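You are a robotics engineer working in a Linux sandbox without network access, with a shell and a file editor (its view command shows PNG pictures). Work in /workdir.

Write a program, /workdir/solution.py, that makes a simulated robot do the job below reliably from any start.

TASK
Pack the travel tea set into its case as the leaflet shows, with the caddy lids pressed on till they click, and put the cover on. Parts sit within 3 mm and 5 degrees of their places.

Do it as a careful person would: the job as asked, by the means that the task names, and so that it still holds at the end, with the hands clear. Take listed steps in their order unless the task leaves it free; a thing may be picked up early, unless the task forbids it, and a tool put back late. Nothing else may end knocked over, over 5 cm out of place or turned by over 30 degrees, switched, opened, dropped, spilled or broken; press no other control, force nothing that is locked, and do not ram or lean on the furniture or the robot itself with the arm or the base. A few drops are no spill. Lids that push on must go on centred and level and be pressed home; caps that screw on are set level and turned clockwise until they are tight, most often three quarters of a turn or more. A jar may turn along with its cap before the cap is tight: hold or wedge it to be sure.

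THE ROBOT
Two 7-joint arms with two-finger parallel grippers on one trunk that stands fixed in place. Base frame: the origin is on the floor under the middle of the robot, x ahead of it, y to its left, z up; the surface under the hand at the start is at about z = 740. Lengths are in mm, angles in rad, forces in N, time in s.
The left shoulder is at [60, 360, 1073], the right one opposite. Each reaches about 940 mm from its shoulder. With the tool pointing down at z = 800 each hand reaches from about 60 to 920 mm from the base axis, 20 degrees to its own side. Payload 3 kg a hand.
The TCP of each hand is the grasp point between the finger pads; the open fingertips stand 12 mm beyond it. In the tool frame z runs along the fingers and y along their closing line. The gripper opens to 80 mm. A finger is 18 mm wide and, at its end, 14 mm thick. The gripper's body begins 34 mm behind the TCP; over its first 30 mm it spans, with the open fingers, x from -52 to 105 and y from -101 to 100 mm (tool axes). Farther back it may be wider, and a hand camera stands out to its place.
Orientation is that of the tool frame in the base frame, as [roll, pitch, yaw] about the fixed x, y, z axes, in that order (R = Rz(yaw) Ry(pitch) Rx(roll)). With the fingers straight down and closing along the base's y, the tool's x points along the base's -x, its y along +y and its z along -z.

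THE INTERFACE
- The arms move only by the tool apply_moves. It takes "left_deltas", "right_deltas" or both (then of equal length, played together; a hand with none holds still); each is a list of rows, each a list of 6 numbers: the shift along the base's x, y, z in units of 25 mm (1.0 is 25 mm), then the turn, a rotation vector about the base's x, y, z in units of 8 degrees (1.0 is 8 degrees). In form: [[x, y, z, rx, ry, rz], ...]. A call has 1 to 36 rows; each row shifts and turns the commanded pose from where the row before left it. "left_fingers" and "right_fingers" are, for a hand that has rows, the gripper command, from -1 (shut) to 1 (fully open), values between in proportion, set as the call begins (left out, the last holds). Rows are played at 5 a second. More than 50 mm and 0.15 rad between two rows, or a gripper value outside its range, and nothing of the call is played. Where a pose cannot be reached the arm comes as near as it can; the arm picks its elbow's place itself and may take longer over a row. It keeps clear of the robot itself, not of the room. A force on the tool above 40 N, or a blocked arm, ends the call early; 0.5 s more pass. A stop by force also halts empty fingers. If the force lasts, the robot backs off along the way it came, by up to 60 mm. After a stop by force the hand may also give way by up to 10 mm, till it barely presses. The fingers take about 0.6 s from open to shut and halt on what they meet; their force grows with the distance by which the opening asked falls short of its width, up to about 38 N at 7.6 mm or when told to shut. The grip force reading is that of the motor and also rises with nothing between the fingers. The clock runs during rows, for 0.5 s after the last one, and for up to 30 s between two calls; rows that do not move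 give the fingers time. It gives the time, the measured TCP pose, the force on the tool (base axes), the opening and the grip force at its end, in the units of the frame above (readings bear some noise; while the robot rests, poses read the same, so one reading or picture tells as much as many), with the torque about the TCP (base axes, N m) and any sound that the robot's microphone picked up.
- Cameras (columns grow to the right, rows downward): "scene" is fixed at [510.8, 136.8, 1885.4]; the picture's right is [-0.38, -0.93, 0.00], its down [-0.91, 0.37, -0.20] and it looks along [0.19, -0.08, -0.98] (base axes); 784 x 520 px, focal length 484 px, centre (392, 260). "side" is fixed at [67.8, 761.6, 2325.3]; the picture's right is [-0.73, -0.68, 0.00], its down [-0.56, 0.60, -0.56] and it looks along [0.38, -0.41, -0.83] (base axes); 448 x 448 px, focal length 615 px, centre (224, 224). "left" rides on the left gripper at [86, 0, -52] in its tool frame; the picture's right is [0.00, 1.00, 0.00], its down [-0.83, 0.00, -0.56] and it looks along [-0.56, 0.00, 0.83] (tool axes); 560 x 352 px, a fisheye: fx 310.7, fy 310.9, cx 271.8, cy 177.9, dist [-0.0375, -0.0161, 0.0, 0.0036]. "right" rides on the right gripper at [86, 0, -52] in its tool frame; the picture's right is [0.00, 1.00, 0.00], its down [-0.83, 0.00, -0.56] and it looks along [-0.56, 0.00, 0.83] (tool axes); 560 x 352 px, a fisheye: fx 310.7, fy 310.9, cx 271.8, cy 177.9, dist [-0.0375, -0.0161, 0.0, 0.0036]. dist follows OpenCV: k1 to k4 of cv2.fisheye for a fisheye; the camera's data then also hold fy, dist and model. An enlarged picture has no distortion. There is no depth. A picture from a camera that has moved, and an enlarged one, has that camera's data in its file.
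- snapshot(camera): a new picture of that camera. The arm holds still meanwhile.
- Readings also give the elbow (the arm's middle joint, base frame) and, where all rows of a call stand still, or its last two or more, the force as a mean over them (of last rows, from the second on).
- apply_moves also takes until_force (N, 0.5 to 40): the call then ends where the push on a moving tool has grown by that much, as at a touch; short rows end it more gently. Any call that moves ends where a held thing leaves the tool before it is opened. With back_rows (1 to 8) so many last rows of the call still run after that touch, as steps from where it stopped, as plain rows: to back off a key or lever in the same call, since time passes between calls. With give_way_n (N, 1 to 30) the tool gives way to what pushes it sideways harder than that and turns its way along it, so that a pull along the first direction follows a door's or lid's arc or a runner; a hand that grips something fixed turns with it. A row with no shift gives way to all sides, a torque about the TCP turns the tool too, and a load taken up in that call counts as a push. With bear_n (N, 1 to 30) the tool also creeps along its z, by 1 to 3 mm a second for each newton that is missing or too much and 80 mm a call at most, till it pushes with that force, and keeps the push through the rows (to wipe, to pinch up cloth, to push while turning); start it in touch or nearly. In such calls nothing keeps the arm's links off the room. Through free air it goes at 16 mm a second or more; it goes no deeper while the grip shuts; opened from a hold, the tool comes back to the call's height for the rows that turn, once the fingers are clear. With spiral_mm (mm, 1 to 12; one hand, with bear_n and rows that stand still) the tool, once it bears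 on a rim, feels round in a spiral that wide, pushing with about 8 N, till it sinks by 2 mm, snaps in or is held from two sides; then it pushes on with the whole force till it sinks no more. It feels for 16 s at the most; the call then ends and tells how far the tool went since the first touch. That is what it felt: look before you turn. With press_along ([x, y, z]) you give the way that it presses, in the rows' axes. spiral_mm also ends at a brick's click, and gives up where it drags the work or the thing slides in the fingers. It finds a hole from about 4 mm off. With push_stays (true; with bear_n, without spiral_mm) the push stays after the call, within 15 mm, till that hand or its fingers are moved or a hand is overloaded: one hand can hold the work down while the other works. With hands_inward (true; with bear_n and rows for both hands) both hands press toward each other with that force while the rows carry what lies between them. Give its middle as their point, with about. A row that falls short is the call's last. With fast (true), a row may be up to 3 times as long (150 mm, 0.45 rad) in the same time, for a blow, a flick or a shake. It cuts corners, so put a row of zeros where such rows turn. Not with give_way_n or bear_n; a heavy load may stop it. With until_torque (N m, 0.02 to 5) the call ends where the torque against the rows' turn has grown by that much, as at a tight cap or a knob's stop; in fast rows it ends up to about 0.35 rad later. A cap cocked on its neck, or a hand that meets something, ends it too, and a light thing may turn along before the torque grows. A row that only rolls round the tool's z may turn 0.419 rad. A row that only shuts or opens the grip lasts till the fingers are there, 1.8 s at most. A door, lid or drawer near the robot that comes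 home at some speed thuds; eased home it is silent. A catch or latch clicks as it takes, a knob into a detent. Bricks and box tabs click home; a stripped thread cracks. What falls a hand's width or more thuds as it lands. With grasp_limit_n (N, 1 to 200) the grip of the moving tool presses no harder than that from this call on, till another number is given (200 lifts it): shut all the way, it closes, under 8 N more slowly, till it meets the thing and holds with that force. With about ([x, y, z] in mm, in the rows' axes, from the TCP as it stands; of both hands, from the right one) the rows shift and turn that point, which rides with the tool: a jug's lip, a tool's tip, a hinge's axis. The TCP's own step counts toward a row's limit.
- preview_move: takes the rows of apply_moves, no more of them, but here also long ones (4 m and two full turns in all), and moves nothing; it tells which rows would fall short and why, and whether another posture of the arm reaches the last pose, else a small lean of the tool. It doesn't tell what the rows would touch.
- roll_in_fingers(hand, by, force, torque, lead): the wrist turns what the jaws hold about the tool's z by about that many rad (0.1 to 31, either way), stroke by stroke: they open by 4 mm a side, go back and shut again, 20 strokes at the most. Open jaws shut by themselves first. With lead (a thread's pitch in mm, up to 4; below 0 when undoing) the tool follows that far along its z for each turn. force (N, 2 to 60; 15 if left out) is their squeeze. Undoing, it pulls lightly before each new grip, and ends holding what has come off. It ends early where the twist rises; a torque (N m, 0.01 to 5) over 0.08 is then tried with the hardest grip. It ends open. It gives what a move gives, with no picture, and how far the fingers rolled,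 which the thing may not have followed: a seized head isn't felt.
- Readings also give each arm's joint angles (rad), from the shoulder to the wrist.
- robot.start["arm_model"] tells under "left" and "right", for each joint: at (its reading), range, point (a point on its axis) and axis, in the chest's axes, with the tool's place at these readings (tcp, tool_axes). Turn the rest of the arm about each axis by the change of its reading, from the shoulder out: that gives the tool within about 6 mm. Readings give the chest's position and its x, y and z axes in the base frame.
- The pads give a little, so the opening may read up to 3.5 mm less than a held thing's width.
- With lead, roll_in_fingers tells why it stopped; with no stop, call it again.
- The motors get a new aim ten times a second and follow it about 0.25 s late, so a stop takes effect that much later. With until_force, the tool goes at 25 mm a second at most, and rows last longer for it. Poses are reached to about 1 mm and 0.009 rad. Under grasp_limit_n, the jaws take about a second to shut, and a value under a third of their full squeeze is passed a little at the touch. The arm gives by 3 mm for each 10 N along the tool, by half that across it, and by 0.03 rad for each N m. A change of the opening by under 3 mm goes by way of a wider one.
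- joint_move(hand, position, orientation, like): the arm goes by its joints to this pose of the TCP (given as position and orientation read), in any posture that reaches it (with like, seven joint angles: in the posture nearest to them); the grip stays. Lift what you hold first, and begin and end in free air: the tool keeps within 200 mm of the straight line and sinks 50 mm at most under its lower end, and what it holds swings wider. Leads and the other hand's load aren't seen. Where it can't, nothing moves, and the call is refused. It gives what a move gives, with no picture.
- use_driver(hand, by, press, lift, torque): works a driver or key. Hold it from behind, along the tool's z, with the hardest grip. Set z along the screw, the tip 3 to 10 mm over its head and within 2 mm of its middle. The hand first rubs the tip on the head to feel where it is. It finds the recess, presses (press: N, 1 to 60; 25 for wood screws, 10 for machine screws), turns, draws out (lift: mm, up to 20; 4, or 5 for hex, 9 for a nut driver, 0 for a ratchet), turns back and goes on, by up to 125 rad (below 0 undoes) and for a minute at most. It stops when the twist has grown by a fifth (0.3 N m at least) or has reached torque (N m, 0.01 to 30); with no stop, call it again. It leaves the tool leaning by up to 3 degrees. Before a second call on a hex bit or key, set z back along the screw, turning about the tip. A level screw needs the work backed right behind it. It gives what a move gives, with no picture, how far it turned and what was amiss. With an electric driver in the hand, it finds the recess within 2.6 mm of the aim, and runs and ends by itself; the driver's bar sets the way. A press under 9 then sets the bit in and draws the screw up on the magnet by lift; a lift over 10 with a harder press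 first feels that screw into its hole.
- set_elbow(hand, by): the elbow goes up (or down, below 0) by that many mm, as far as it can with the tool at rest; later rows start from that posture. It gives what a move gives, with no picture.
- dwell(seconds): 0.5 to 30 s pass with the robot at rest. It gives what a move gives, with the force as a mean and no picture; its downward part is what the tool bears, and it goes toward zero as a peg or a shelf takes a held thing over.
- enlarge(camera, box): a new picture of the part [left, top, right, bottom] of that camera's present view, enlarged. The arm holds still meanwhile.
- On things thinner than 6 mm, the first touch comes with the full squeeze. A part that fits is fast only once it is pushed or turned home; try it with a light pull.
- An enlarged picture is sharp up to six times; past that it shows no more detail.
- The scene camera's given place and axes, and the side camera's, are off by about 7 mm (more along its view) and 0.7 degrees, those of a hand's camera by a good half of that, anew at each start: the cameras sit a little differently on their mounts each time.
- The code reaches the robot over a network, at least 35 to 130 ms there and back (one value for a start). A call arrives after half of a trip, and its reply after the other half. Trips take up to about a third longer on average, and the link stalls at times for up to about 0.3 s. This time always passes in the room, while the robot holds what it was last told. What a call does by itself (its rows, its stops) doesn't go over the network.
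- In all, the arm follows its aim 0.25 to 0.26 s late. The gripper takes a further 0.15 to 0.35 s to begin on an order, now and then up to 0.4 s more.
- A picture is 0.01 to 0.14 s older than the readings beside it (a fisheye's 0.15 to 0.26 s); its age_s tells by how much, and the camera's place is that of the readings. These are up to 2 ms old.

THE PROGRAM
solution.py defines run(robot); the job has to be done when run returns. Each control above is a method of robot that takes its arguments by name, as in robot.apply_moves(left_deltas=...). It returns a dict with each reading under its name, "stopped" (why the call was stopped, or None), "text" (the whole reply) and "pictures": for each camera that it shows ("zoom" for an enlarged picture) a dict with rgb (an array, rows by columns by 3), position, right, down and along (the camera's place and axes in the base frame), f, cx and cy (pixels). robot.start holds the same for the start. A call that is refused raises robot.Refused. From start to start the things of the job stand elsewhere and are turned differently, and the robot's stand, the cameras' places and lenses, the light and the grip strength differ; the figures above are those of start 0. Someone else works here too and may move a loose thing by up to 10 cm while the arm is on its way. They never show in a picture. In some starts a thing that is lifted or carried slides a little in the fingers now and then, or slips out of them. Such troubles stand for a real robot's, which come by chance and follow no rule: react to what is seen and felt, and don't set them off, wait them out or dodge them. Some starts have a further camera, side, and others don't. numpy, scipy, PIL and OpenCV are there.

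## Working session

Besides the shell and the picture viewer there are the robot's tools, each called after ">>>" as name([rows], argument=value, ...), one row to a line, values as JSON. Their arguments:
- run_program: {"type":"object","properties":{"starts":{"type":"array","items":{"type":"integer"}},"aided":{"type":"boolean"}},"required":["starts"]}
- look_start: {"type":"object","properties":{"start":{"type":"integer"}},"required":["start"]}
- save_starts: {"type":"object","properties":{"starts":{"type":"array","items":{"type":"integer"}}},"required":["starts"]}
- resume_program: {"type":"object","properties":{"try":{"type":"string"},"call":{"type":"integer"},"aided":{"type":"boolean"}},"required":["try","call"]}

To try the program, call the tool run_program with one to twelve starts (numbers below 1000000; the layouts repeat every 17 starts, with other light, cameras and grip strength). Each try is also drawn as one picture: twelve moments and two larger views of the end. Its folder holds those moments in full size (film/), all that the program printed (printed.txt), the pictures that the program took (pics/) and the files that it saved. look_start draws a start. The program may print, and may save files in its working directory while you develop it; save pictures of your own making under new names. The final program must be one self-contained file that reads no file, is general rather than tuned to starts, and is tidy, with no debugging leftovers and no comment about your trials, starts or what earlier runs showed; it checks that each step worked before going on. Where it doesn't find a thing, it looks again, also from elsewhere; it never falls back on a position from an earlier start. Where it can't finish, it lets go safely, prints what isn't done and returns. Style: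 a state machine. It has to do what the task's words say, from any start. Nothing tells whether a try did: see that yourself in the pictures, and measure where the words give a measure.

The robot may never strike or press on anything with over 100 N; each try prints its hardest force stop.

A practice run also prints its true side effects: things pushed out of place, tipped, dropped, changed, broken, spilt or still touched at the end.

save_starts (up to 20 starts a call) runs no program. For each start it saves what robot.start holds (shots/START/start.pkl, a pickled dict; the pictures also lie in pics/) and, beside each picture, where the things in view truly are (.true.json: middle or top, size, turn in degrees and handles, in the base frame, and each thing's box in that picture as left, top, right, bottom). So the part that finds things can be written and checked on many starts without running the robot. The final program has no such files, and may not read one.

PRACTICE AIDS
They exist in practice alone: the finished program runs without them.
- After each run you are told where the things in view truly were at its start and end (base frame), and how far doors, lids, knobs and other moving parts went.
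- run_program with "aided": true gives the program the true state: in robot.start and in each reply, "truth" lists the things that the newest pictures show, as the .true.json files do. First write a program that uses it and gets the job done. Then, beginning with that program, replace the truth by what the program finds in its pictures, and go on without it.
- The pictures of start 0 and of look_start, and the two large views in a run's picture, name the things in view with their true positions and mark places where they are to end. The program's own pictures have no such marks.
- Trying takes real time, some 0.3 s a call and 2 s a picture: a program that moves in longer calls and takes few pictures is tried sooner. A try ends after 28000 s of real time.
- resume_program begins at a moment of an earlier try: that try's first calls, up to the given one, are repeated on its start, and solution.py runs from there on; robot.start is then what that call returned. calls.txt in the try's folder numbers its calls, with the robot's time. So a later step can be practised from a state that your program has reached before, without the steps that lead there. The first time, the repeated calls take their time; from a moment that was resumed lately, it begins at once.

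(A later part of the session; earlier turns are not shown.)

```bash
cd /workdir && sed -n 420,760p src/f_job.py
```

```text
        """The height of the table, from a touch on the nearest corner of the case's cork."""
        corners = carry(case.pose, np.array([(x, y, CASE_TOP) for x in (-122, 122) for y in (-78, 78)]))
        point = corners[norm(corners - arm.shoulder).argmin()]
        for tilt in np.arange(0, -25, -6) * DEG:
            pose = make_pose(point + UP * (FINGERTIP[2] + 10), tool_axes(arm.bearing(point), tilt))
            if arm.reaches(pose, 8):
                break
        arm.swing(shifted(pose, UP * 120))
        arm.move(shifted(pose, UP * 60), pose, opening=0.0)
        touched = arm.play([shifted(pose, -UP * 16)], 1.3, until_force=4.0)
        height = carry(arm.pose, finger_points(0.0))[:, 2].min() - CASE_TOP
        if not touched or abs(height - case.position[2]) > 5:
            raise Trouble("the cork is not where it was seen")
        return height

    def examine(self, kind, site, guesses):
        """Looks at a site from several sides for a thing of the kind, however it lies. Returns whether it is there."""
        arm, views = self.nearest_arm(site), [self.search.view.part(surroundings(site - UP * 40, 200.0, 100.0))]
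        self.park(but=arm)
        for turn, tilt in np.array([(-40, 0), (20, 28), (90, 0)]) * DEG:
            viewpoint = arm.viewpoint(site, 260.0, tool_axes(arm.bearing(site) - arm.side * turn, tilt))
            if viewpoint is not None:
                arm.swing(viewpoint, rest=2)
                views.append(self.rig.look(arm.name, surroundings(site - UP * 40, 90.0, 90.0)))
        places = [self.case.pose @ upright(*slot.place) for slot in self.slots]
        guesses = guesses + [place for place in places if norm(place[:2, 3] - site[:2]) < 50]
        return self.note(find_fallen(kind, site, views, self.others(), self.table, guesses))

    def note(self, thing):
        """Adds what was found, if anything, to the loose things. Returns whether there was something."""
        if thing and self.stands_on_table(thing):
            thing.pose = upright(*thing.middle[:2], self.table, yaw_of(thing.pose))
        self.loose += [thing] if thing else []
        return bool(thing)

    def overview(self):
        """Two pictures of the case's contents, from opposite sides."""
        self.park(but=self.rig.arms[0])
        views = self.views_of_case(self.rig.arms[0], self.case, ((160, 18, 0, 0, 240), (10, 0, 0, 0, 270)))
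        if not self.refit(self.case, views):
            raise Trouble("the case is not where it was")
        return views

    def look_in_stacks(self):
        """Looks for a missing cup in the packed ones: one that has dropped into another is easily taken for it."""
        cups = [slot.thing for slot in self.topmost() if slot.kind is CUP]
        views = self.overview() if cups and CUP in self.missing() else []
        for cup in cups:
            if CUP in self.missing():
                stack = [other for other in self.packed() if norm(other.position - cup.position) < 15]
                top = fit_from([cup.pose, shifted(cup.pose, UP * NESTING)], CUP, views, self.others(*stack), FREE)
                if top.match > 0.5 and top.middle[2] - cup.middle[2] > 0.6 * NESTING:
                    self.note(top)

    def look_for_missing(self):
        """Searches the table from the hands' cameras for what the scene camera did not show."""
        for arm in self.rig.arms if self.missing() else ():
            self.park(but=arm)
            for target in np.array([(720, 380, 0), (900, 340, 0), (850, 60, 0)]) * (1, arm.side, 0) + UP * self.table:
                viewpoint = arm.viewpoint(target, 380.0, tool_axes(arm.bearing(target), 15 * DEG))
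                if self.missing() and viewpoint is not None:
                    arm.swing(viewpoint, rest=2)
                    view = self.rig.look(arm.name, surroundings(target, 230.0, 60.0))
                    self.loose += Search(view, self.table).find(self.missing(), self.others())

    # ---- the states

    def calibrate(self):
        """Finds the case, and on it the table's height and the corrections of the cameras' mounts."""
        self.park()
        scene = View(self.rig.call("snapshot", camera="scene")["pictures"]["scene"], self.rig.mounts["scene"])
        guesses = Search(scene, self.table).guesses(CASE)
        if not guesses:
            raise Trouble("the case is not in sight")
        case, mounts = Thing(CASE, guesses[0]), self.rig.mounts
        for arm in self.rig.arms:
            views = self.views_of_case(arm, case, ((-40, -8, 0, 0, 280), (10, 0, -22, -110, 270), (10, 0, 22, 110, 270),
                                                   (90, 0, 14 * arm.side, 0, 260), (160, 18, 0, 0, 230)))
            for height_is_known in (False, True) if arm is self.rig.arms[0] else (True,):
                slack = [30, 30, 1e-6 if height_is_known else 5, 1e-6, 1e-6, 0.1]
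                mount = calibrate(views, case, slack) if len(views) > 2 else None
                if mount is None:
                    raise Trouble(f"the {arm.name} camera's views of the case do not agree")
                if not height_is_known:
                    self.table = case.pose[2, 3] = self.touch_cork(arm, case)
            mounts[arm.name] = mount
            arm.park()
        view = self.rig.panorama(case.middle + 1.3 * (case.skin() - case.middle))
        mount = calibrate([view], case, np.full(6, 1e-6))
        if mount is None:
            raise Trouble("the scene camera's view of the case does not agree")
        self.case, mounts["scene"] = case, mount
        return State.SURVEY

    def survey(self):
        """Finds the case, and the things that stand on the table."""
        self.park()
        view = self.rig.panorama(workspace_grid(self.table, 20.0).reshape(-1, 3))
        untouched = [thing for thing in self.loose if not self.plan or thing is not self.plan.thing]
        self.search, self.loose = Search(view, self.table), []
        self.find_case_again(self.search)
        self.loose = self.search.find(self.missing(), self.others())
        if self.first_image is None:
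            self.first_image, untouched = view.image, self.loose
            self.table_top = cv2.convexHull(np.float32([thing.position[:2] for thing in self.others()]))
        self.newcomers = [thing for thing in self.loose
                          if all(norm(thing.position - old.position) > 4 for old in untouched)]
        return State.LOCATE if self.newcomers or self.missing() else State.CHOOSE

    def locate(self):
        """Looks closely at what has turned up in a new place, and for what is missing: it may have fallen over."""
        for thing in self.newcomers:
            self.loose.remove(thing)
            if thing.kind is not COVER:
                self.examine(thing.kind, thing.middle, [thing.pose])
        if COVER in self.missing() and self.note(find_cover(self.search)):
            self.inspected &= self.misfit(self.slots[-1], self.loose[-1]) < 5
        for kind in self.missing():
            for site in strange_sites(kind, self.search, self.first_image, self.others()):
                if self.examine(kind, site, []):
                    break
        self.look_in_stacks()
        self.look_for_missing()
        return State.CHOOSE

    def choose(self):
        """Plans a move: of what has fallen, or the easiest of the leaflet's next step, or one that makes way."""
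        waiting, self.slot, self.plan = self.open_slots(), None, None
        self.patience -= 1
        if not waiting or self.exhausted():
            return State.FINISH
        due = list({slot.kind: slot for slot in reversed(waiting) if slot.step == waiting[0].step}.values())[::-1]
        pairs = [(thing, next(slot for slot in waiting if slot.kind is thing.kind)) for thing in self.loose
                 if not self.stands_on_table(thing)][:1]
        if waiting[0].kind is COVER and not self.inspected:
            if not pairs:
                return State.INSPECT
            due = []
        if not pairs and not self.missing():
            self.plan = self.case_plan() or self.early_plan()
        pairs = pairs or [(thing, slot) for slot in due for thing in self.candidates(slot)[:2]]
        if not pairs:
            raise Trouble(f"the {due[0].name} is not in sight")
        if not self.plan:
            self.plan, self.slot = self.best_move(pairs, due)
        return State.APPROACH

    def approach(self):
        """Hovers over the thing and measures where it is."""
        arm, thing = self.arm, self.plan.thing
        self.park(but=arm)
        self.travel(arm, self.over(thing, thing.pose @ self.plan.grasp, 45), self.plan.opening)
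        view, before = self.look_at(thing, 20.0), thing.pose
        if thing.kind in (TEAPOT, PITCHER) and self.stands_on_table(thing):
            orient(thing, view, self.others(thing), 8)
        if not self.refit(thing, [view], 8.0, 4.0):
            raise Trouble(f"the {thing.kind.name} is not where it was")
        if norm(difference(thing.pose, before)[3:]) > 8 * DEG:
            return State.CHOOSE
        return {Manner.DRAG: State.DRAG, Manner.PUSH: State.PUSH}.get(self.plan.manner, State.GRASP)

    def grasp(self):
        """Comes down and takes hold of the thing."""
        arm, thing, plan = self.arm, self.plan.thing, self.plan
        self.come_down()
        plan.pick, plan.grasp, self.held = arm.pose, inverse(thing.pose) @ arm.pose, thing
        if plan.manner is Manner.HOOK:
            arm.grip(2 * np.sqrt(thing.kind.mouth[0] ** 2 - 7 ** 2) - 26, 6)
            return State.TUG
        arm.grip(0.0, 6, grasp_limit_n=thing.kind.squeeze)
        width = arm.width
        if not (self.is_holding() and (thing.toppled or -6 < width - thing.kind.width < 3.5)):
            self.let_go()
            raise Trouble(f"the fingers closed to {width:.0f} mm on the {thing.kind.name}")
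        return State.CARRY if plan.manner is Manner.LIFT else State.TUG

    def tug(self):
        """Slides a thing that the fingers reach only by its near side."""
        arm, thing = self.arm, self.held
        stopped = arm.play([shifted(self.plan.goal, UP / 2) @ self.plan.grasp], 6.0, until_force=12.0)
        moved = arm.pose @ inverse(self.plan.grasp)
        self.place(thing, upright(*moved[:2, 3], self.table, yaw_of(moved)))
        if stopped:
            self.let_go()
            raise Trouble(f"the {thing.kind.name} did not slide freely")
        return State.RELEASE

    def drag(self):
        """Presses the shut fingers on the cover's top and draws it nearer."""
        arm, cover = self.arm, self.plan.thing
        touch, pull = cover.pose @ self.plan.grasp, self.plan.goal[:3, 3] - cover.position
        arm.move(shifted(touch, UP * 16))
        if not arm.play([shifted(touch, -UP * 4)], 3.0, until_force=4.0):
            raise Trouble("the cover's top is not where it was seen")
        count = int(norm(pull) / 5) + 1
        arm.apply([np.r_[pull / count, 0, 0, 0] / ROW_UNITS] * count, bear_n=14.0, press_along=[0, 0, -1])
        arm.move(shifted(arm.pose, UP * 60))
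        return State.SURVEY

    def push(self):
        """Pushes a thing into the open."""
        arm, way = self.arm, self.plan.goal[:3, 3] - self.plan.thing.position
        self.come_down()
        arm.play([shifted(arm.pose, way)], 4.0, until_force=8.0)
        arm.move(shifted(arm.pose, -8 * unit(way)), shifted(arm.pose, UP * 70 - 8 * unit(way)), stride=20.0)
        return State.SURVEY

    def carry(self):
        """Brings the thing over its place, and measures both."""
        arm, thing, goal = self.arm, self.held, self.destination()
        self.travel(arm, self.raised(goal, 30, 20) if thing.kind is COVER else self.raised(goal, 8, 14))
        height = arm.pose[2, 3] - goal[2, 3] + 10
        view = self.watch(goal[:3, 3]) if thing.kind is COVER else self.look_around(goal[:3, 3], 85.0, height)
        self.plan.attempts += 1
        thing.pose = arm.pose @ inverse(self.plan.grasp)
        give, pads = 0.0 if thing.kind is COVER else 1.2, arm.pose[:3, [0, 2]].T
        there = self.refit(thing, [view], 4.0, give)
        if not there or thing.match < 0.6:
            there = self.refit(thing, [view], 16.0, give, pads)
        if not (there and self.is_holding()):
            raise Trouble(f"the {thing.kind.name} is not in the fingers as it was")
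        self.plan.grasp = inverse(thing.pose) @ arm.pose
        if self.slot and not self.refit(self.case, [view]):
            raise Trouble("the case is not where it was")
        if self.slot and self.slot.host:
            host, axes = self.slot.host.thing, self.slot.host.thing.pose[:3, :3]
            self.refit(host, [view], 2.0)
            host.pose = make_pose(host.position, axes)
        return State.SEAT

    def seat(self):
        """Lowers the thing until it sits; on a rim, it feels for the opening."""
        arm, thing, goal = self.arm, self.held, self.destination()
        foot = inverse(self.plan.grasp)[:3, 3]

        def short():
            return carry(arm.pose, foot)[2] - goal[2, 3]

        def lower(to):
            return arm.play([shifted(arm.pose, UP * (to - short()))], 5.0, until_force=6.0)

        if self.slot:
            if arm.play([self.raised(goal, 3, 3)], 16.0, until_force=8.0):
                raise Trouble(f"the {thing.kind.name} met something over its place")
            arm.trim(self.raised(goal, 3, 3), foot, turn=(0.25 if thing.kind is COVER else 0.9) * DEG)
            if self.slot.play and not lower(3.0):
                arm.trim(shifted(goal, UP * 3) @ self.plan.grasp, foot, turn=2 * DEG, tries=2)
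        else:
            arm.move(self.raised(goal, 8, 14))
        lower(-2.5 if self.slot else -5.0)
        self.clicked = bool(self.rig.readings["heard"])
        allowed = 2.2 if self.slot and thing.kind is not CADDY_LID else 6.5
        if short() > allowed and self.slot and self.is_holding():
            arm.apply(np.zeros((2, 6)), bear_n=9.0, spiral_mm=3.0, press_along=[0, 0, -1])
            self.clicked = bool(self.rig.readings["heard"])
        if short() > allowed:
            raise Trouble(f"the {thing.kind.name} stopped {short():.0f} mm short of its place")
        thing.pose = goal
        return State.RELEASE

    def release(self):
        self.let_go()
        if lean_of(self.plan.goal) > DEG:
            return State.SURVEY
        return State.PRESS if self.slot and self.slot.kind is CADDY_LID and not self.clicked else State.VERIFY

    def press(self):
        """Presses a caddy lid home with the shut fingers."""
        arm, lid = self.arm, self.plan.thing
        home = make_pose(carry(lid.pose, UP * lid.kind.height) + FINGERTIP, tool_axes(arm.split(arm.pose)[3]))
        arm.move(shifted(home, UP * 14), opening=0.0, rest=3)
        arm.trim(shifted(home, UP * 14), FINGERTIP, 0.7)
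        arm.play([shifted(arm.pose, -UP * 29)], 2.0, until_force=36.0)
        self.clicked, left = bool(self.rig.readings["heard"]), arm.pose[2, 3] - home[2, 3]
        arm.move(shifted(home, UP * 45), opening=60.0, rest=2)
        if not self.clicked and left > 2.0:
            raise Trouble("the caddy lid did not click")
        return State.VERIFY

    def verify(self):
        """Looks whether the thing sits in its place; one that is off stays loose and is set anew."""
        thing, slot = self.plan.thing, self.slot
        margin = max(75.0 - thing.kind.radius, 20.0)
        view = self.watch(thing.position) if thing.kind is COVER else self.look_at(thing, margin)
        if slot and thing.kind is not COVER:
            self.refit(self.case, [view])
        reach = 4.0 if self.plan.manner is Manner.LIFT else 12.0
        if not self.refit(thing, [view], reach, np.inf if thing.kind is CADDY_LID and self.clicked else 2.0):
            raise Trouble(f"the {thing.kind.name} is not where it was put")
        if slot and not self.sets_anew(slot, thing):
            self.loose.remove(thing)
            slot.thing, self.patience = thing, PATIENCE
        return State.CHOOSE

    def inspect(self):
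        """Looks over the contents before the cover hides them; what has left its place is packed again."""
        views, self.inspected = self.overview(), True
        for slot in self.topmost():
            there = self.refit(slot.thing, views, 3.0, 2.0)
            if not there or self.sets_anew(slot, slot.thing):
                self.loose += [slot.thing] if there else []
                slot.thing, self.inspected = None, False
        if self.missing():
            raise Trouble("not in the case: " + ", ".join(kind.name for kind in self.missing()))
        return State.CHOOSE

    def recover(self):
        """Tries once more to seat what is still held, or else puts it back; frees an empty hand."""
        if self.held and self.plan.manner is not Manner.LIFT:
            self.let_go()
        if self.is_holding():
            return State.CARRY if self.plan.attempts < 2 and self.patience > 1 else State.PUT_BACK
        self.held = None
        for arm in self.rig.arms:
            if arm.pose[2, 3] < HIGH - 20:
                arm.move(shifted(arm.pose, UP * 60), stride=20.0)
        return State.SURVEY if self.case else State.CALIBRATE

    def put_back(self):
        """Sets the held thing down where it was taken."""
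        self.travel(self.arm, shifted(self.plan.pick, UP * 25))
        self.arm.play([shifted(self.plan.pick, -UP * 4)], 5.0, until_force=6.0)
        self.held.pose = self.arm.pose @ inverse(self.plan.grasp)
        self.let_go()
        return State.SURVEY

    def finish(self):
        """Leaves the hands empty and clear."""
        if self.is_holding():
            self.put_back()
        self.park()
        return State.DONE


def run(robot):
    Job(robot).run()
```

```bash
cd /workdir && cat src/a_shapes.py
```

```text
"""Packs the travel tea set into its case in the leaflet's order and puts the cover on.

Lengths are in mm and angles in rad. A pose is a 4 x 4 matrix in the base frame.
Every thing has a 3-D model that is fitted to the edges in the pictures.
"""
from dataclasses import dataclass
from enum import Enum, auto
from functools import cached_property
from itertools import islice

import cv2
import numpy as np
from scipy.optimize import least_squares, linear_sum_assignment
from scipy.spatial.transform import Rotation

DEG = np.pi / 180
UP = np.array([0.0, 0.0, 1.0])


# ---------------------------------------------------------------- poses

def rot(vector):
    return Rotation.from_rotvec(vector).as_matrix()


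def rotvec(matrix):
    return Rotation.from_matrix(matrix).as_rotvec()


def make_pose(position=(0, 0, 0), matrix=np.eye(3)):
    pose = np.eye(4)
    pose[:3, :3], pose[:3, 3] = matrix, position
    return pose


def upright(x, y, z, yaw=0.0):
    return make_pose((x, y, z), rot(UP * yaw))


def shifted(pose, shift):
    return make_pose(pose[:3, 3] + shift, pose[:3, :3])


def nudged(pose, step):
    """The pose shifted by step[:3] and turned about its own origin by step[3:] (base axes)."""
    return make_pose(pose[:3, 3] + step[:3], rot(step[3:]) @ pose[:3, :3])


def difference(pose, origin):
    """The step that nudges origin onto pose."""
    return np.r_[pose[:3, 3] - origin[:3, 3], rotvec(pose[:3, :3] @ origin[:3, :3].T)]


def inverse(pose):
    return np.linalg.inv(pose)


def carry(pose, points):
    return points @ pose[:3, :3].T + pose[:3, 3]


def norm(vectors):
    return np.linalg.norm(vectors, axis=-1)


def unit(vectors):
    return vectors / (norm(vectors)[..., None] + 1e-12)


def wrap(angle, period=2 * np.pi):
    return (angle + period / 2) % period - period / 2


def yaw_of(pose):
    return np.arctan2(pose[1, 0] - pose[0, 1], pose[0, 0] + pose[1, 1])


def lean_of(pose):
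    return np.arccos(np.clip(pose[2, 2], -1, 1))


def heading(angle):
    return np.stack([np.cos(angle), np.sin(angle), np.zeros_like(angle)], -1)


def along(corners, spacing):
    """Evenly spread points on a polyline, with their tangents."""
    corners = np.asarray(corners, float)
    points, tangents = [], []
    for a, b in zip(corners[:-1], corners[1:]):
        count = max(1, round(norm(b - a) / spacing))
        points.append(a + (np.arange(count)[:, None] + 0.5) / count * (b - a))
        tangents.append(np.tile(unit(b - a), (count, 1)))
    return np.vstack(points), np.vstack(tangents)


def joined(pairs):
    return tuple(np.vstack(column) for column in zip(*pairs))


def circle(x, y, z, radius, spacing):
    angle = np.linspace(0, 2 * np.pi, max(12, round(2 * np.pi * radius / spacing)), endpoint=False)
    return radius * heading(angle) + (x, y, z), heading(angle + np.pi / 2)


def rectangle(x0, x1, y0, y1, z, spacing):
    return along([(x0, y0, z), (x1, y0, z), (x1, y1, z), (x0, y1, z), (x0, y0, z)], spacing)


# ---------------------------------------------------------------- solids
# A solid gives its signed distance, points on its skin, and the edges seen from an eye point.

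class Section:
    """A polygon with a table of its signed distances."""
    CELL, MARGIN = 0.25, 6.0

    def __init__(self, corners):
        self.corners = np.array(corners, float)
        self.low = self.corners.min(0) - self.MARGIN
        self.high = self.corners.max(0) + self.MARGIN
        columns, rows = np.rint((self.high - self.low) / self.CELL).astype(int) + 1
        mask = np.zeros((rows, columns), np.uint8)
        cv2.fillPoly(mask, [np.rint((self.corners - self.low) / self.CELL).astype(np.int32)], 1)
        outside, inside = (cv2.distanceTransform(m, cv2.DIST_L2, 5) for m in (1 - mask, mask))
        self.table = (outside - np.maximum(inside - 1, 0)) * self.CELL

    def distance(self, a, b):
        ca, cb = np.clip(a, self.low[0], self.high[0]), np.clip(b, self.low[1], self.high[1])
        rows = np.rint((cb - self.low[1]) / self.CELL).astype(int)
        columns = np.rint((ca - self.low[0]) / self.CELL).astype(int)
        return self.table[rows, columns] + np.maximum(abs(a - ca), abs(b - cb))


class Lathe:
    """A profile of (radius, height) turned about z; it starts and ends on the axis, from below."""

    def __init__(self, profile, creases):
        self.profile, self.creases = np.array(profile, float), creases
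        self.section = Section(np.vstack([self.profile, self.profile[::-1] * (-1, 1)]))
        self.normals = unit(np.diff(self.profile, axis=0))[:, ::-1] * (1, -1)

    def distance(self, points):
        return self.section.distance(np.hypot(points[..., 0], points[..., 1]), points[..., 2])

    def skin(self, spacing):
        rings = np.vstack([along(self.profile, spacing)[0], self.profile[1:-1]])
        return np.vstack([circle(0, 0, z, r, spacing)[0] for r, z in rings])

    def edges(self, eye):
        found = []
        for i, (r, z) in enumerate(self.profile[1:-1], 1):
            points, tangents = circle(0, 0, z, r, 2.5)
            sight = eye - points
            outward = (sight[:, :2] * points[:, :2]).sum(1) / r
            below, above = (nr * outward + nz * sight[:, 2] > 0 for nr, nz in self.normals[i - 1:i + 1])
            keep = (below != above) | (below & (i in self.creases))
            found.append((points[keep], tangents[keep]))
        for (r0, z0), (r1, z1), (nr, nz) in zip(self.profile, self.profile[1:], self.normals):
            cosine = (nr * r0 + nz * (z0 - eye[2])) / (nr * np.hypot(eye[0], eye[1]) + 1e-9)
            if abs(cosine) < 1 and abs(z1 - z0) > 2.5:
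                for angle in np.arctan2(eye[1], eye[0]) + np.arccos(cosine) * np.array([-1, 1]):
                    found.append(along([r0 * heading(angle) + UP * z0, r1 * heading(angle) + UP * z1], 2.5))
        return joined(found)


class LippedLathe(Lathe):
    """A lathe whose rim is drawn out to a pouring lip toward +x."""

    def _drawn_out(self, points, sign=1):
        angle = np.arctan2(points[..., 1], points[..., 0])
        share = np.clip(1 + (points[..., 2] - self.profile[:, 1].max()) / 18, 0, 1)
        return points + sign * (4.1 * share * np.exp(-(angle / 0.19) ** 2))[..., None] * heading(angle)

    def distance(self, points):
        return super().distance(self._drawn_out(points, -1))

    def skin(self, spacing):
        return self._drawn_out(super().skin(spacing))

    def edges(self, eye):
        points, tangents = super().edges(eye)
        return self._drawn_out(points), unit(self._drawn_out(points + 0.1 * tangents) - self._drawn_out(points))


class Tube:
    """A round bar along knots of (x, z, radius) in the plane y = 0."""

    def __init__(self, knots, has_mouth=False):
        self.knots, self.has_mouth = np.array([(x, 0, z, r) for x, z, r in knots], float), has_mouth

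    def distance(self, points):
        nearest = np.inf
        for a, b in zip(self.knots, self.knots[1:]):
            run = b[:3] - a[:3]
            share = np.clip((points - a[:3]) @ run / (run @ run), 0, 1)
            gap = norm(points - a[:3] - share[..., None] * run) - a[3] - share * (b[3] - a[3])
            nearest = np.minimum(nearest, gap)
        return nearest

    def skin(self, spacing):
        spine, tangents = along(self.knots, spacing)
        across = np.cross(unit(tangents[:, :3]), (0, 1, 0))
        angles = np.arange(0, 2 * np.pi, min(spacing / self.knots[:, 3].max(), 1.0))
        return np.vstack([spine[:, :3] + spine[:, 3:] * (np.cos(a) * across + (0, np.sin(a), 0)) for a in angles])

    def edges(self, eye):
        spine, tangents = along(self.knots, 2.0)
        middle, radius, tangents = spine[:, :3], spine[:, 3:], unit(tangents[:, :3])
        side = np.cross(tangents, unit(eye - middle))
        keep = norm(side) > 0.4
        flanks = [((middle + sign * radius * unit(side))[keep], tangents[keep]) for sign in (-1, 1)]
        axes = np.array([np.cross((0, 1, 0), tangents[-1]), (0, 1, 0), tangents[-1]])
        mouth, run = circle(0, 0, 0, radius[-1, 0], 2.0)
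        return joined(flanks + [(self.knots[-1, :3] + mouth @ axes, run @ axes)] * self.has_mouth)


class Bar:
    """A section of (y, z) drawn out along x."""

    def __init__(self, corners, half_length, creases):
        self.section, self.half = Section(corners), half_length
        self.ring = np.array(corners + corners[:1], float)
        lines = [along([(-half_length, *corners[i]), (half_length, *corners[i])], 5.0) for i in creases]
        ends = [along(np.c_[np.full(len(self.ring), x), self.ring], 2.0) for x in (-half_length, half_length)]
        self.lines = joined(lines + ends)

    def distance(self, points):
        return np.maximum(self.section.distance(points[..., 1], points[..., 2]), abs(points[..., 0]) - self.half)

    def skin(self, spacing):
        ring = np.vstack([along(self.ring, spacing)[0], self.ring])
        places = np.linspace(-self.half, self.half, round(2 * self.half / spacing) + 1)
        return np.vstack([np.c_[np.full(len(ring), x), ring] for x in places])

    def edges(self, eye):
        return self.lines


class Block:
    """A box between two corners, with the edges that are to be looked for."""

    def __init__(self, low, high, lines=(np.empty((0, 3)), np.empty((0, 3)))):
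        self.low, self.high, self.lines = np.minimum(low, high), np.maximum(low, high), lines

    def distance(self, points):
        return np.maximum(self.low - points, points - self.high).max(-1)

    def skin(self, spacing):
        ticks = [np.linspace(a, b, int(np.ceil((b - a) / spacing)) + 1) for a, b in zip(self.low, self.high)]
        faces = [[t[[0, -1]] if i == k else t for i, t in enumerate(ticks)] for k in range(3)]
        return np.vstack([np.stack(np.meshgrid(*face), -1).reshape(-1, 3) for face in faces])

    def edges(self, eye):
        return self.lines


class Hood(Block):
    """A box that is open below."""

    def skin(self, spacing):
        points = super().skin(spacing)
        return points[(points[:, 2] > self.low[2]) | (abs(points[:, :2]) == self.high[:2]).any(1)]


# ---------------------------------------------------------------- the tea set

CASE_TOP, CASE_RIM, POCKET_FLOOR, SLOT_FLOOR, COVER_TOP = 36.0, 26.0, 18.0, 29.0, 80.5
POCKETS = {"cup 1": (-98, -56, 22), "cup 2": (-32, -56, 22), "cup 3": (34, -56, 22),
           "blue": (103, -50, 23), "red": (103, 50, 23), "pitcher": (34, 50, 28), "teapot": (-66, 50, 33)}
SCOOP_SLOT, TEAPOT_SLOT = (-86, 26, -20, 10), (-126, -6, 41, 59)


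def depth_in_pockets(points):
    """How far points of the case's frame lie inside the outline of a pocket (below 0: outside all)."""
    x, y = points[..., 0], points[..., 1]
    depths = [r - np.hypot(x - px, y - py) for px, py, r in POCKETS.values()]
    depths += [np.minimum.reduce([x - x0, x1 - x, y - y0, y1 - y]) for x0, x1, y0, y1 in (SCOOP_SLOT, TEAPOT_SLOT)]
    return np.max(depths, 0)


class Insert(Block):
    """The case's cork insert with its pockets."""

    def __init__(self):
        outlines = [circle(x, y, CASE_TOP, r, 5.0) for x, y, r in POCKETS.values()]
        outlines += [rectangle(*box, CASE_TOP, 5.0) for box in (SCOOP_SLOT, TEAPOT_SLOT)]
        points, tangents = joined(outlines)
        keep = depth_in_pockets(points) < 0.1
        super().__init__((-135, -90, POCKET_FLOOR), (135, 90, CASE_TOP), (points[keep], tangents[keep]))

    def distance(self, points):
        return np.maximum(super().distance(points), depth_in_pockets(points))

    def skin(self, spacing):
        points = super().skin(spacing)
        return points[depth_in_pockets(points) < 0]

    def edges(self, eye):
        """The pockets and the cork's sides, but for a side so aslant that its two edges cannot be told apart."""
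        points, tangents = rectangle(-135, 135, -90, 90, CASE_TOP, 5.0)
        facing = (np.cross(tangents, UP) * unit(eye - points)).sum(1)
        upper, lower = (facing < 0.04) | (facing > 0.25), facing > 0.25
        return joined([self.lines, (points[upper], tangents[upper]),
                       (points[lower] - UP * (CASE_TOP - CASE_RIM), tangents[lower])])


@dataclass(eq=False)
class Kind:
    """A sort of thing. Its frame stands in the middle of its foot, z up."""
    name: str
    colour: str
    solids: list
    period: float = 0.0     # the turn about z after which it looks the same; 0 for a round thing
    rims: tuple = ()        # (radius, height) of the circles that it shows from above
    width: float = 0.0      # between the pads
    grips: tuple = ()       # (height of the fingertips, offset of the pads from its axis, cost)
    mouth: tuple = ()       # (radius, height) of the opening by which it can be drawn along the table
    spread: float = 5.0     # by how much the fingers open to leave it
    across: bool = False    # the pads must close along its y
    squeeze: float = 20.0
    hold: tuple = (0, 0, 0, 0)      # x, y, z and turn of the frame in which the grips are given

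    def distance(self, points):
        return np.min([solid.distance(points) for solid in self.solids], 0)

    def edges(self, eye):
        return joined([solid.edges(eye) for solid in self.solids])

    @cached_property
    def body(self):
        """The kind without handle or spout."""
        return Kind(self.name, self.colour, self.solids[:1], self.period if self.period < 6 else 0.0)

    @cached_property
    def resting(self):
        """For each lean in degrees, the lean at which it comes to rest when it is let go on the table."""
        leans, skin = np.arange(181), self.body.skin - self.body.skin.mean(0)
        heights = -(np.outer(np.cos(leans * DEG), skin[:, 2]) + np.outer(np.sin(leans * DEG), skin[:, 0])).min(1)
        for _ in range(90):
            near = np.clip(leans[:, None] + (0, -2, 2), 0, 180)
            leans = near[np.arange(181), heights[near].argmin(1)]
        return leans

    @cached_property
    def fine_skin(self):
        return np.vstack([solid.skin(1.3) for solid in self.solids])

    @cached_property
    def skin(self):
        spacing = 4.0 if self.radius < 100 else 12.0
        return np.vstack([solid.skin(spacing) for solid in self.solids])

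    @cached_property
    def radius(self):
        return max(norm(solid.skin(6.0)[:, :2]).max() for solid in self.solids)

    @cached_property
    def height(self):
        return max(solid.skin(6.0)[:, 2].max() for solid in self.solids)


def caddy(colour):
    body = Lathe([(0, 0), (20, 0), (22, 2), (22, 50), (20, 50), (20, 57.3), (18.4, 59), (0, 59)], (4,))
    return Kind(colour + " caddy", colour, [body], rims=((20, 57.3),), width=44,
                grips=((30, 0, 0), (37, 0, 1)))


CASE = Kind("case", "cork", [Insert(), Block((-141, -96, 0), (141, 96, POCKET_FLOOR))]
            + [Block((x, -96, 0), (x * 141 / 135, 96, CASE_RIM)) for x in (-135, 135)]
            + [Block((-141, y, 0), (141, y * 96 / 90, CASE_RIM)) for y in (-90, 90)], 2 * np.pi,
            width=25, grips=((24, 0, 0), (28, 0, 2)), spread=15.0, across=True, squeeze=30.0,
            hold=(1, -56, 0, np.pi / 2))
COVER = Kind("cover", "wood", [
    Hood((-141, -96, 0), (141, 96, COVER_TOP), joined(
        [rectangle(-141, 141, -96, 96, z, 7.0) for z in (0, COVER_TOP)]
        + [along([(x, y, 0), (x, y, COVER_TOP)], 7.0) for x in (-141, 141) for y in (-96, 96)])),
    Tube([(-50, COVER_TOP, 6), (-50, 98, 6), (-46.5, 106.5, 6), (-38, 110, 6),
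          (38, 110, 6), (46.5, 106.5, 6), (50, 98, 6), (50, COVER_TOP, 6)])],
    np.pi, width=12, grips=((101, 0, 0),), spread=20.0, across=True, squeeze=200.0)
SCOOP = Kind("scoop", "wood", [
    Bar([(-8.7, 0), (8.7, 0), (14, 5.4), (14, 17.8), (11, 17.8), (11, 7.7), (7.3, 3.4), (-7.3, 3.4), (-11, 7.7),
         (-11, 17.8), (-14, 17.8), (-14, 5.4)], 55, (2, 3, 4, 9, 10, 11))],
    np.pi, width=28, across=True,
    grips=((11, 0, 0), (12.5, 0, 1), (11, 12, 0.5), (11, 24, 1.2), (11, 34, 2.2), (11, 44, 4)))
CUP = Kind("cup", "green", [
    Lathe([(0, 0), (12.1, 0), (13.3, 1), (26.3, 30.9), (25.7, 32), (24.3, 32), (23.9, 31.1), (13.9, 9.3), (0, 9.3)],
          (7,))],
    rims=((26.3, 31.5),), width=53, grips=((23, 0, 0), (25, 0, 1)), mouth=(21.0, 31.5))
BLUE_CADDY, RED_CADDY = caddy("blue"), caddy("red")
CADDY_LID = Kind("caddy lid", "gold", [
    Lathe([(0, 9.5), (20.3, 9.5), (20.3, 0), (23, 0), (23, 12.2), (21.5, 14.4), (0, 14.4)], (5,))],
    rims=((23, 12.2),), width=46, grips=((2.5, 0, 0), (4, 0, 1)), squeeze=30.0)
PITCHER = Kind("pitcher", "green", [
    LippedLathe([(0, 0), (24, 0), (27, 2.8), (27, 57.1), (26.3, 58), (24.5, 58), (24, 57.1), (24, 5.2), (0, 5.2)],
                (7,))],
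    2 * np.pi, rims=((27, 57.5), (24.3, 57.5)), width=54, grips=((30, 0, 0), (38, 0, 1)), mouth=(24.0, 57.5))
TEAPOT = Kind("teapot", "green", [
    Lathe([(0, 0), (22, 0), (31.7, 14.2), (31.7, 33.5), (24.2, 49.2), (22.7, 50.2), (21.4, 49.1), (29.5, 33),
           (29.5, 14), (21, 3), (0, 3)], (6,)),
    Tube([(-30, 36.5, 3.3), (-44, 39.3, 3.3), (-50.6, 37.8, 3.3), (-54.2, 31, 3.3), (-53.4, 23, 3.3),
          (-48.1, 17.2, 3.3), (-32, 14.7, 3.3)]),
    Tube([(32, 22.3, 6.4), (41.1, 25.8, 5.8), (44.7, 28.9, 5.5), (53.3, 46.8, 3.5)], True)],
    2 * np.pi, rims=((21.5, 49.2),), width=64, squeeze=30.0,
    grips=((22.5, 0, 0), (25, 0, 1), (22.5, 5, 1.5), (27, 0, 3), (13, 0, 0), (13, 6, 1)), mouth=(21.4, 49.1))
STRAINER = Kind("strainer", "steel", [
    Lathe([(0, 0), (14.5, 0), (23, 13), (23, 17.6), (28.7, 17.6), (28.7, 26.6), (21, 26.6), (21, 14), (13.4, 2.4),
           (0, 2.4)], (4, 5, 6, 8))],
    rims=((28.7, 26.6), (21, 26.6)), width=57.6, grips=((16, 0, 0), (19.5, 0, 1)), mouth=(21.0, 26.6))
INFUSER = Kind("infuser", "steel", [
    Lathe([(0, 0), (16.5, 0), (20, 5), (20, 34.3), (24.1, 34.3), (24.1, 43.3), (17.8, 43.3), (17.8, 2), (0, 2)],
          (4, 5, 6))],
    rims=((24.1, 43.3), (17.8, 43.3)), width=48.2, grips=((35.5, 0, 0), (37, 0, 1)), mouth=(17.8, 43.3))
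TEAPOT_LID = Kind("teapot lid", "green", [
    Lathe([(0, 0), (15, 0), (16.5, 2), (16.5, 6), (24.3, 6), (24.3, 8.8), (6, 14.5), (7, 17), (7, 24.4), (5.8, 25.6),
           (0, 25.6)], ())],
    rims=((24.3, 7.5),), width=14, grips=((16.5, 0, 0), (18, 0, 1)))


@dataclass(eq=False)
class Thing:
    kind: Kind
    pose: np.ndarray
    match: float = 0.0      # the share of its edges that the last fit found
    edges_seen: int = 0     # how many points of its edges that fit had in view

    @property
    def position(self):
        return self.pose[:3, 3]

    @property
    def middle(self):
        return carry(self.pose, UP * self.kind.height / 2)

    @property
    def toppled(self):
        return lean_of(self.pose) > 25 * DEG

    def distance(self, points):
        return self.kind.distance(carry(inverse(self.pose), points))

    def skin(self):
        return carry(self.pose, self.kind.skin)


def fingers(opening):
    """Both fingers in the tool frame, each as a pad and two steps of its shank."""
    half = opening / 2
    steps = ((9, 0, 14.5, 12, -6), (10, 0, 21, -6, -14), (11, 0, 26.5, -14, -34))
    return [Block((-x, side * (half + inner), z0), (x, side * (half + outer), z1))
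            for side in (-1, 1) for x, inner, outer, z0, z1 in steps]


HAND_BODY = [Block((-19, -103, -34), (19, 103, -60)), Block((-26, -103, -60), (26, 103, -105)),
             Block((-52, -17, -43), (-27, 17, -86)), Block((26, -16, -70), (76, 16, -100)),
             Block((74, -16, -46), (109, 16, -85)), Block((-48, -48, -105), (48, 48, -200))]
```

```bash
cd /workdir && cat dev/lib.py dev/fv.py; cat mk.sh; ls dev; cat dev/wrap.py 2>/dev/null | head -120; ls runs 2>/dev/null | tail -3; ls
```

```text
# fit viewer: python dev/fv.py OUT COLS SIZE files...   (overlay of 'after' pose; red=before)
import sys,pickle,os,glob,time
exec(''.join(open(f).read() for f in sorted(glob.glob('/workdir/src/*.py'))))
np.set_printoptions(precision=2,suppress=True,linewidth=170)
KINDS={k.name:k for k in list(globals().values()) if isinstance(k,Kind)}
def load(f):
    d=pickle.load(open(f,'rb')); views=[]
    for data,axes,eye,bl in d['views']:
        v=View(dict(data,rgb=cv2.imdecode(data['rgb'],1)),np.zeros(6),[Thing(Kind('f','b',[Block(a,b)]),p) for a,b,p in bl]); v.axes,v.eye=axes,eye; views.append(v)
    return d,views,[Thing(KINDS[n],p) for n,p in d['others']]
def draw(v,things,others,size,crop=True,label=''):
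    im=v.data['rgb']; pp=np.vstack([v.project(t.skin()) for t,_ in things]); lo=np.clip(pp.min(0)-25,0,v.size-30) if crop else np.zeros(2); hi=np.clip(pp.max(0)+25,lo+20,v.size) if crop else v.size
    k=size/(hi-lo).max(); out=cv2.warpAffine(im,np.array([[k,0,-k*lo[0]],[0,k,-k*lo[1]]]),(size,size),flags=cv2.INTER_CUBIC)
    for t,c in things:
        for p in v.outline(t,others)[1]: cv2.circle(out,tuple(np.rint((p-lo)*k).astype(int)),1,c,-1)
    cv2.putText(out,label,(3,12),0,.4,(255,255,0)); return out
def grid(ims,cols,out):
    ims=ims+[ims[0]*0]*(-len(ims)%cols); cv2.imwrite(out,np.vstack([np.hstack(ims[i:i+cols]) for i in range(0,len(ims),cols)])[...,::-1])
import ast
NAMES={'small teapot':TEAPOT,'tall infuser':INFUSER,'small teapot lid':TEAPOT_LID,'tea pitcher':PITCHER,'shallow strainer':STRAINER,'tasting cup':CUP,'red tea caddy':RED_CADDY,'blue tea caddy':BLUE_CADDY,'tea scoop':SCOOP,'case cover':COVER}
def pano(run,i=1):
    f=sorted(glob.glob(f'/workdir/runs/{run}/p[0-9]*.pkl'))[i]; data,mount=pickle.load(open(f,'rb'))
    s=pickle.load(open(sorted(glob.glob(f'/workdir/runs/{run}/s*_survey.pkl'))[0],'rb'))
    return View(dict(data,rgb=cv2.imdecode(data['rgb'],1)),mount),s
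# fit viewer: python dev/fv.py OUT COLS SIZE files...   (overlay of 'after' pose; red=before)
import sys,pickle,os,glob,time
exec(''.join(open(f).read() for f in sorted(glob.glob('/workdir/src/*.py'))))
np.set_printoptions(precision=2,suppress=True,linewidth=170)
KINDS={k.name:k for k in list(globals().values()) if isinstance(k,Kind)}
def load(f):
    d=pickle.load(open(f,'rb')); views=[]
    for data,axes,eye,bl in d['views']:
        v=View(dict(data,rgb=cv2.imdecode(data['rgb'],1)),np.zeros(6),[Thing(Kind('f','b',[Block(a,b)]),p) for a,b,p in bl]); v.axes,v.eye=axes,eye; views.append(v)
    return d,views,[Thing(KINDS[n],p) for n,p in d['others']]
def draw(v,things,others,size,crop=True,label=''):
    im=v.data['rgb']; pp=np.vstack([v.project(t.skin()) for t,_ in things]); lo=np.clip(pp.min(0)-25,0,v.size-30) if crop else np.zeros(2); hi=np.clip(pp.max(0)+25,lo+20,v.size) if crop else v.size
    k=size/(hi-lo).max(); out=cv2.warpAffine(im,np.array([[k,0,-k*lo[0]],[0,k,-k*lo[1]]]),(size,size),flags=cv2.INTER_CUBIC)
    for t,c in things:
        for p in v.outline(t,others)[1]: cv2.circle(out,tuple(np.rint((p-lo)*k).astype(int)),1,c,-1)
    cv2.putText(out,label,(3,12),0,.4,(255,255,0)); return out
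def grid(ims,cols,out):
    ims=ims+[ims[0]*0]*(-len(ims)%cols); cv2.imwrite(out,np.vstack([np.hstack(ims[i:i+cols]) for i in range(0,len(ims),cols)])[...,::-1])
if __name__=='__main__':
    ims=[]
    for f in sys.argv[4:]:
        d,views,others=load(f); k=KINDS[d['kind']]
        ims.append(draw(views[0],[(Thing(k,d['after']),(255,0,255) if d['ok'] else (255,0,0))],others,int(sys.argv[3]),not os.environ.get('FULL'),os.path.basename(f)[:-4]))
    grid(ims,int(sys.argv[2]),sys.argv[1])
#!/bin/bash
cd /workdir; cat src/*.py ${1:+dev/$1.py} ${2:+dev/$2.py} > solution.py; python -m py_compile solution.py && wc -l solution.py
cal.py
calib0.py
calib1.py
calib2.py
chk_posture.py
col.py
drop.py
drv1.py
drv2.py
drv3.py
drv4.py
drv5.py
drv6.py
drv7.py
drv8.py
drv9.py
drvR.py
fk0.py
fv.py
lg.sh
lib.py
mont.py
p1.py
probe_lib.py
rect.py
rect2.py
st.py
sv.py
t1.py
t10.py
t11.py
t12.py
t2.py
t3.py
t4.py
t5.py
t6.py
t7.py
t8.py
t9.py
tune.py
vis0.py
wrap.py


# ======================= DEV WRAPPER (not part of the final program)
import os, time as _time, pickle as _pickle, traceback as _tb, builtins as _bi
np.set_printoptions(precision=1, suppress=True, linewidth=200)
_log = open("log.txt", "w", buffering=1)
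def _w(*a): _bi.print(*a, file=_log)
def print(*a): _w("##", *a)
_D = dict(n=0, truth=None, job=None, fits=0)
_call = Rig.call; _T0 = _time.time()
def _c(self, control, **k):
    if _time.time() - _T0 > _D.get("cap", 95) * 60: raise SystemError("DEV TIME CAP")
    r = _call(self, control, **k); _D["n"] += 1
    if r.get("truth"):
        _D["truth"] = r["truth"]; _open_truth.write(repr((_D["n"], r["truth"])) + "\n")
        if k.get("camera") == "scene" and control == "snapshot":
            for x in r["truth"]:
                c = np.array(x.get("centre", x.get("top", (0, 0, 0))), float); old = _D.setdefault("seen", {}).setdefault(x["name"], [])
                if _D["n"] > 4 and old and min(norm(c - o) for o in old) > 5 and not (_D["job"] and _D["job"].case and overlaps(Thing(CUP, upright(*c)), [_D["job"].case]) and x["name"] != "tea case"): _w("  TRUTH new place", x["name"], c)
                old.append(c)
    if control not in ("enlarge", "snapshot"):
        for a in self.arms:
            if f"{a.name}_deltas" in k or k.get("hand") == a.name:
                rows = np.array(k.get(f"{a.name}_deltas", np.zeros((1, 6))))
                o = {x: v for x, v in k.items() if "deltas" not in x}
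                snd = [l for l in r["text"].split("\n") if "sound" in l.lower() or "heard" in l.lower() or "micro" in l.lower()]
                _w(f"  c{_D['n']} t{r['t']:.1f} {a.name[0]} n{len(rows)} d{rows.sum(0)[:3]*25} -> {a.pose[:3,3]} ytl{a.split(a.pose)[3:]/DEG} F{np.array(a.reading('contact_force'))} w{a.width} g{a.reading('gripper_force')} j{np.round(a.reading('joint angles')[:3],1).tolist()}", o or "", (r["stopped"] or "").replace("stopped in ", "STOP ")[:70], snd or "")
                if "spiral_mm" in k: print("spiral")
                extra = [l for l in r["text"].split("\n") if l.strip() and not l.startswith(("left", "right", "chest", "t:", "truth"))]
                if extra: _open_text.write(f"--- c{_D['n']} {a.reading('joint angles')}\n" + "\n".join(extra)[:900] + "\n")
                if extra and not r["stopped"] and not snd: _w("    TEXT", " | ".join(extra)[:200])
    for cam, data in r.get("pictures", {}).items(): data["call"] = _D["n"]
    return r
_open_truth = open("truth.txt", "w", buffering=1)
_open_text = open("texts.txt", "w", buffering=1)
Rig.call = _c
_refit = Job.refit
def _rf(self, thing, views, *a, **k):
    before = thing.pose.copy(); others = self.others(thing)
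    state = dict(kind=thing.kind.name, pose=before, others=[(o.kind.name, o.pose.copy()) for o in others], args=a, kw=k,
                 views=[(dict(v.data, rgb=cv2.imencode(".png", v.data["rgb"])[1]), v.axes, v.eye, [(b.kind.solids[0].low, b.kind.solids[0].high, b.pose) for b in v.blockers]) for v in views])
    ok = _refit(self, thing, views, *a, **k); d = difference(thing.pose, before); _D["fits"] += 1
    state.update(ok=ok, after=thing.pose.copy()); tag = f"f{_D['fits']:03d}_{_D.get('state','')}_{thing.kind.name.replace(' ','_')}"
    _pickle.dump(state, open(tag + ".pkl", "wb"))
    _w(f"  {tag} c{views[0].data.get('call')} ok={ok} m{thing.match:.2f} at{thing.position} yaw{yaw_of(thing.pose)/DEG:.2f} lean{lean_of(thing.pose)/DEG:.1f} moved{d[:3]} {d[3:]/DEG}")
    return ok
Job.refit = _rf
_ff = find_fallen
def find_fallen(kind, site, views, known, table, places):
    t0 = _time.process_time(); r = _ff(kind, site, views, known, table, places); tag = f"e{_D['n']:03d}_{kind.name.replace(' ','_')}"
    _pickle.dump(dict(kind=kind.name, site=site, table=table, places=places, others=[(o.kind.name, o.pose.copy()) for o in known], pose=r and r.pose.copy(), truth=_D["truth"],
        views=[(dict(v.data, rgb=cv2.imencode(".png", v.data["rgb"])[1]), v.axes, v.eye, [(b.kind.solids[0].low, b.kind.solids[0].high, b.pose) for b in v.blockers]) for v in views]), open(tag + ".pkl", "wb"))
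    _w(f"  FOUND {tag} site{site} ->", r and f"{r.middle} lean{lean_of(r.pose)/DEG:.0f} m{r.match:.2f}", f"cpu{_time.process_time()-t0:.0f}"); return r
_fc = find_cover
def find_cover(search):
    r = _fc(search); _w("  FOUND cover", r and f"{r.middle} yaw{yaw_of(r.pose)/DEG:.1f} lean{lean_of(r.pose)/DEG:.1f} m{r.match:.2f}"); return r
def _dump(self, name):
    if self.case: _pickle.dump(dict(table=self.table, top=self.table_top, mounts=self.rig.mounts, case=self.case.pose, loose=[(t.kind.name, t.pose) for t in self.loose],
        packed=[s.thing.pose if s.thing else None for s in self.slots]), open(f"s{_D['n']:03d}_{name}.pkl", "wb"))
_pan = Rig.panorama
def _pn(self, *a, **k):
    v = _pan(self, *a, **k); _pickle.dump((dict(v.data, rgb=cv2.imencode(".png", v.data["rgb"])[1]), self.mounts["scene"]), open(f"p{_D['n']:03d}.pkl", "wb")); return v
Rig.panorama = _pn
def _state(name):
    f = getattr(Job, name)
    def g(self):
        _D["state"] = name; _D["job"] = self; t = _time.process_time()
        _w(f"{name.upper()} {self.slot.name if self.slot else ''}")
        if name == "grasp" and _D["truth"] and not os.environ.get("NOSNAP"): self.rig.call("snapshot", camera="scene")
        if name == "survey" or name == "recover": _dump(self, name)
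        r = f(self)
        if name == "choose" and self.plan and r is not State.FINISH:
            _w(f"  plan {self.plan.arm.name} {self.plan.thing.kind.name} at{self.plan.thing.position} to{self.plan.goal[:3,3]} lean{lean_of(self.plan.thing.pose)/DEG:.0f}>{lean_of(self.plan.goal)/DEG:.0f} cost{self.plan.cost:.1f} {self.plan.manner.name} grasp{self.plan.grasp[:3,3]} open{self.plan.opening} cpu{_time.process_time()-t:.1f}")
        if name == "calibrate": _w("  case", self.case.position.round(2).tolist(), yaw_of(self.case.pose)/DEG, {k: np.r_[v[:3], v[3:]/DEG].round(2).tolist() for k, v in self.rig.mounts.items()})
        if name == "survey": _w("  " + "; ".join(f"{t.kind.name} {t.position} {yaw_of(t.pose)/DEG:.0f} m{t.match:.2f}" for t in self.loose))
        if name in ("verify", "inspect"): _dump(self, name)
        if name == "verify" and self.slot:
            m = inverse(self.case.pose @ upright(*self.slot.place)) @ self.plan.thing.pose
            print(self.slot.name, m[:3, 3], round(lean_of(m) / DEG, 1), round(yaw_of(m) / DEG, 1), f"m{self.plan.thing.match:.2f}", "" if self.slot.thing else "CORRECT")
        if name == "inspect": print("inspect", self.inspected, [f"{s.name[:9]} {self.misfit(s, s.thing):.2f}" for s in self.topmost()])
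        if name == "locate": _w("  LOCATED missing", [k.name for k in self.missing()], "odd", [(t.kind.name, t.position, round(lean_of(t.pose)/DEG)) for t in self.loose if not self.stands_on_table(t)])
        return r
    setattr(Job, name, g)
for _s in State:
    if _s is not State.DONE: _state(_s.name.lower())
def run(robot):
    _pickle.dump({k: v for k, v in robot.start.items()}, open("start.pkl", "wb"))
    try: Job(robot).run()
    except Exception:
        _w(_tb.format_exc()); _bi.print(_tb.format_exc()[-700:])
028_start118
028_start119
028_start120
__pycache__
dev
mk.sh
pics
runs
shots
solution.py
src
src_018
src_021
src_024
src_025
start0
tmp
```

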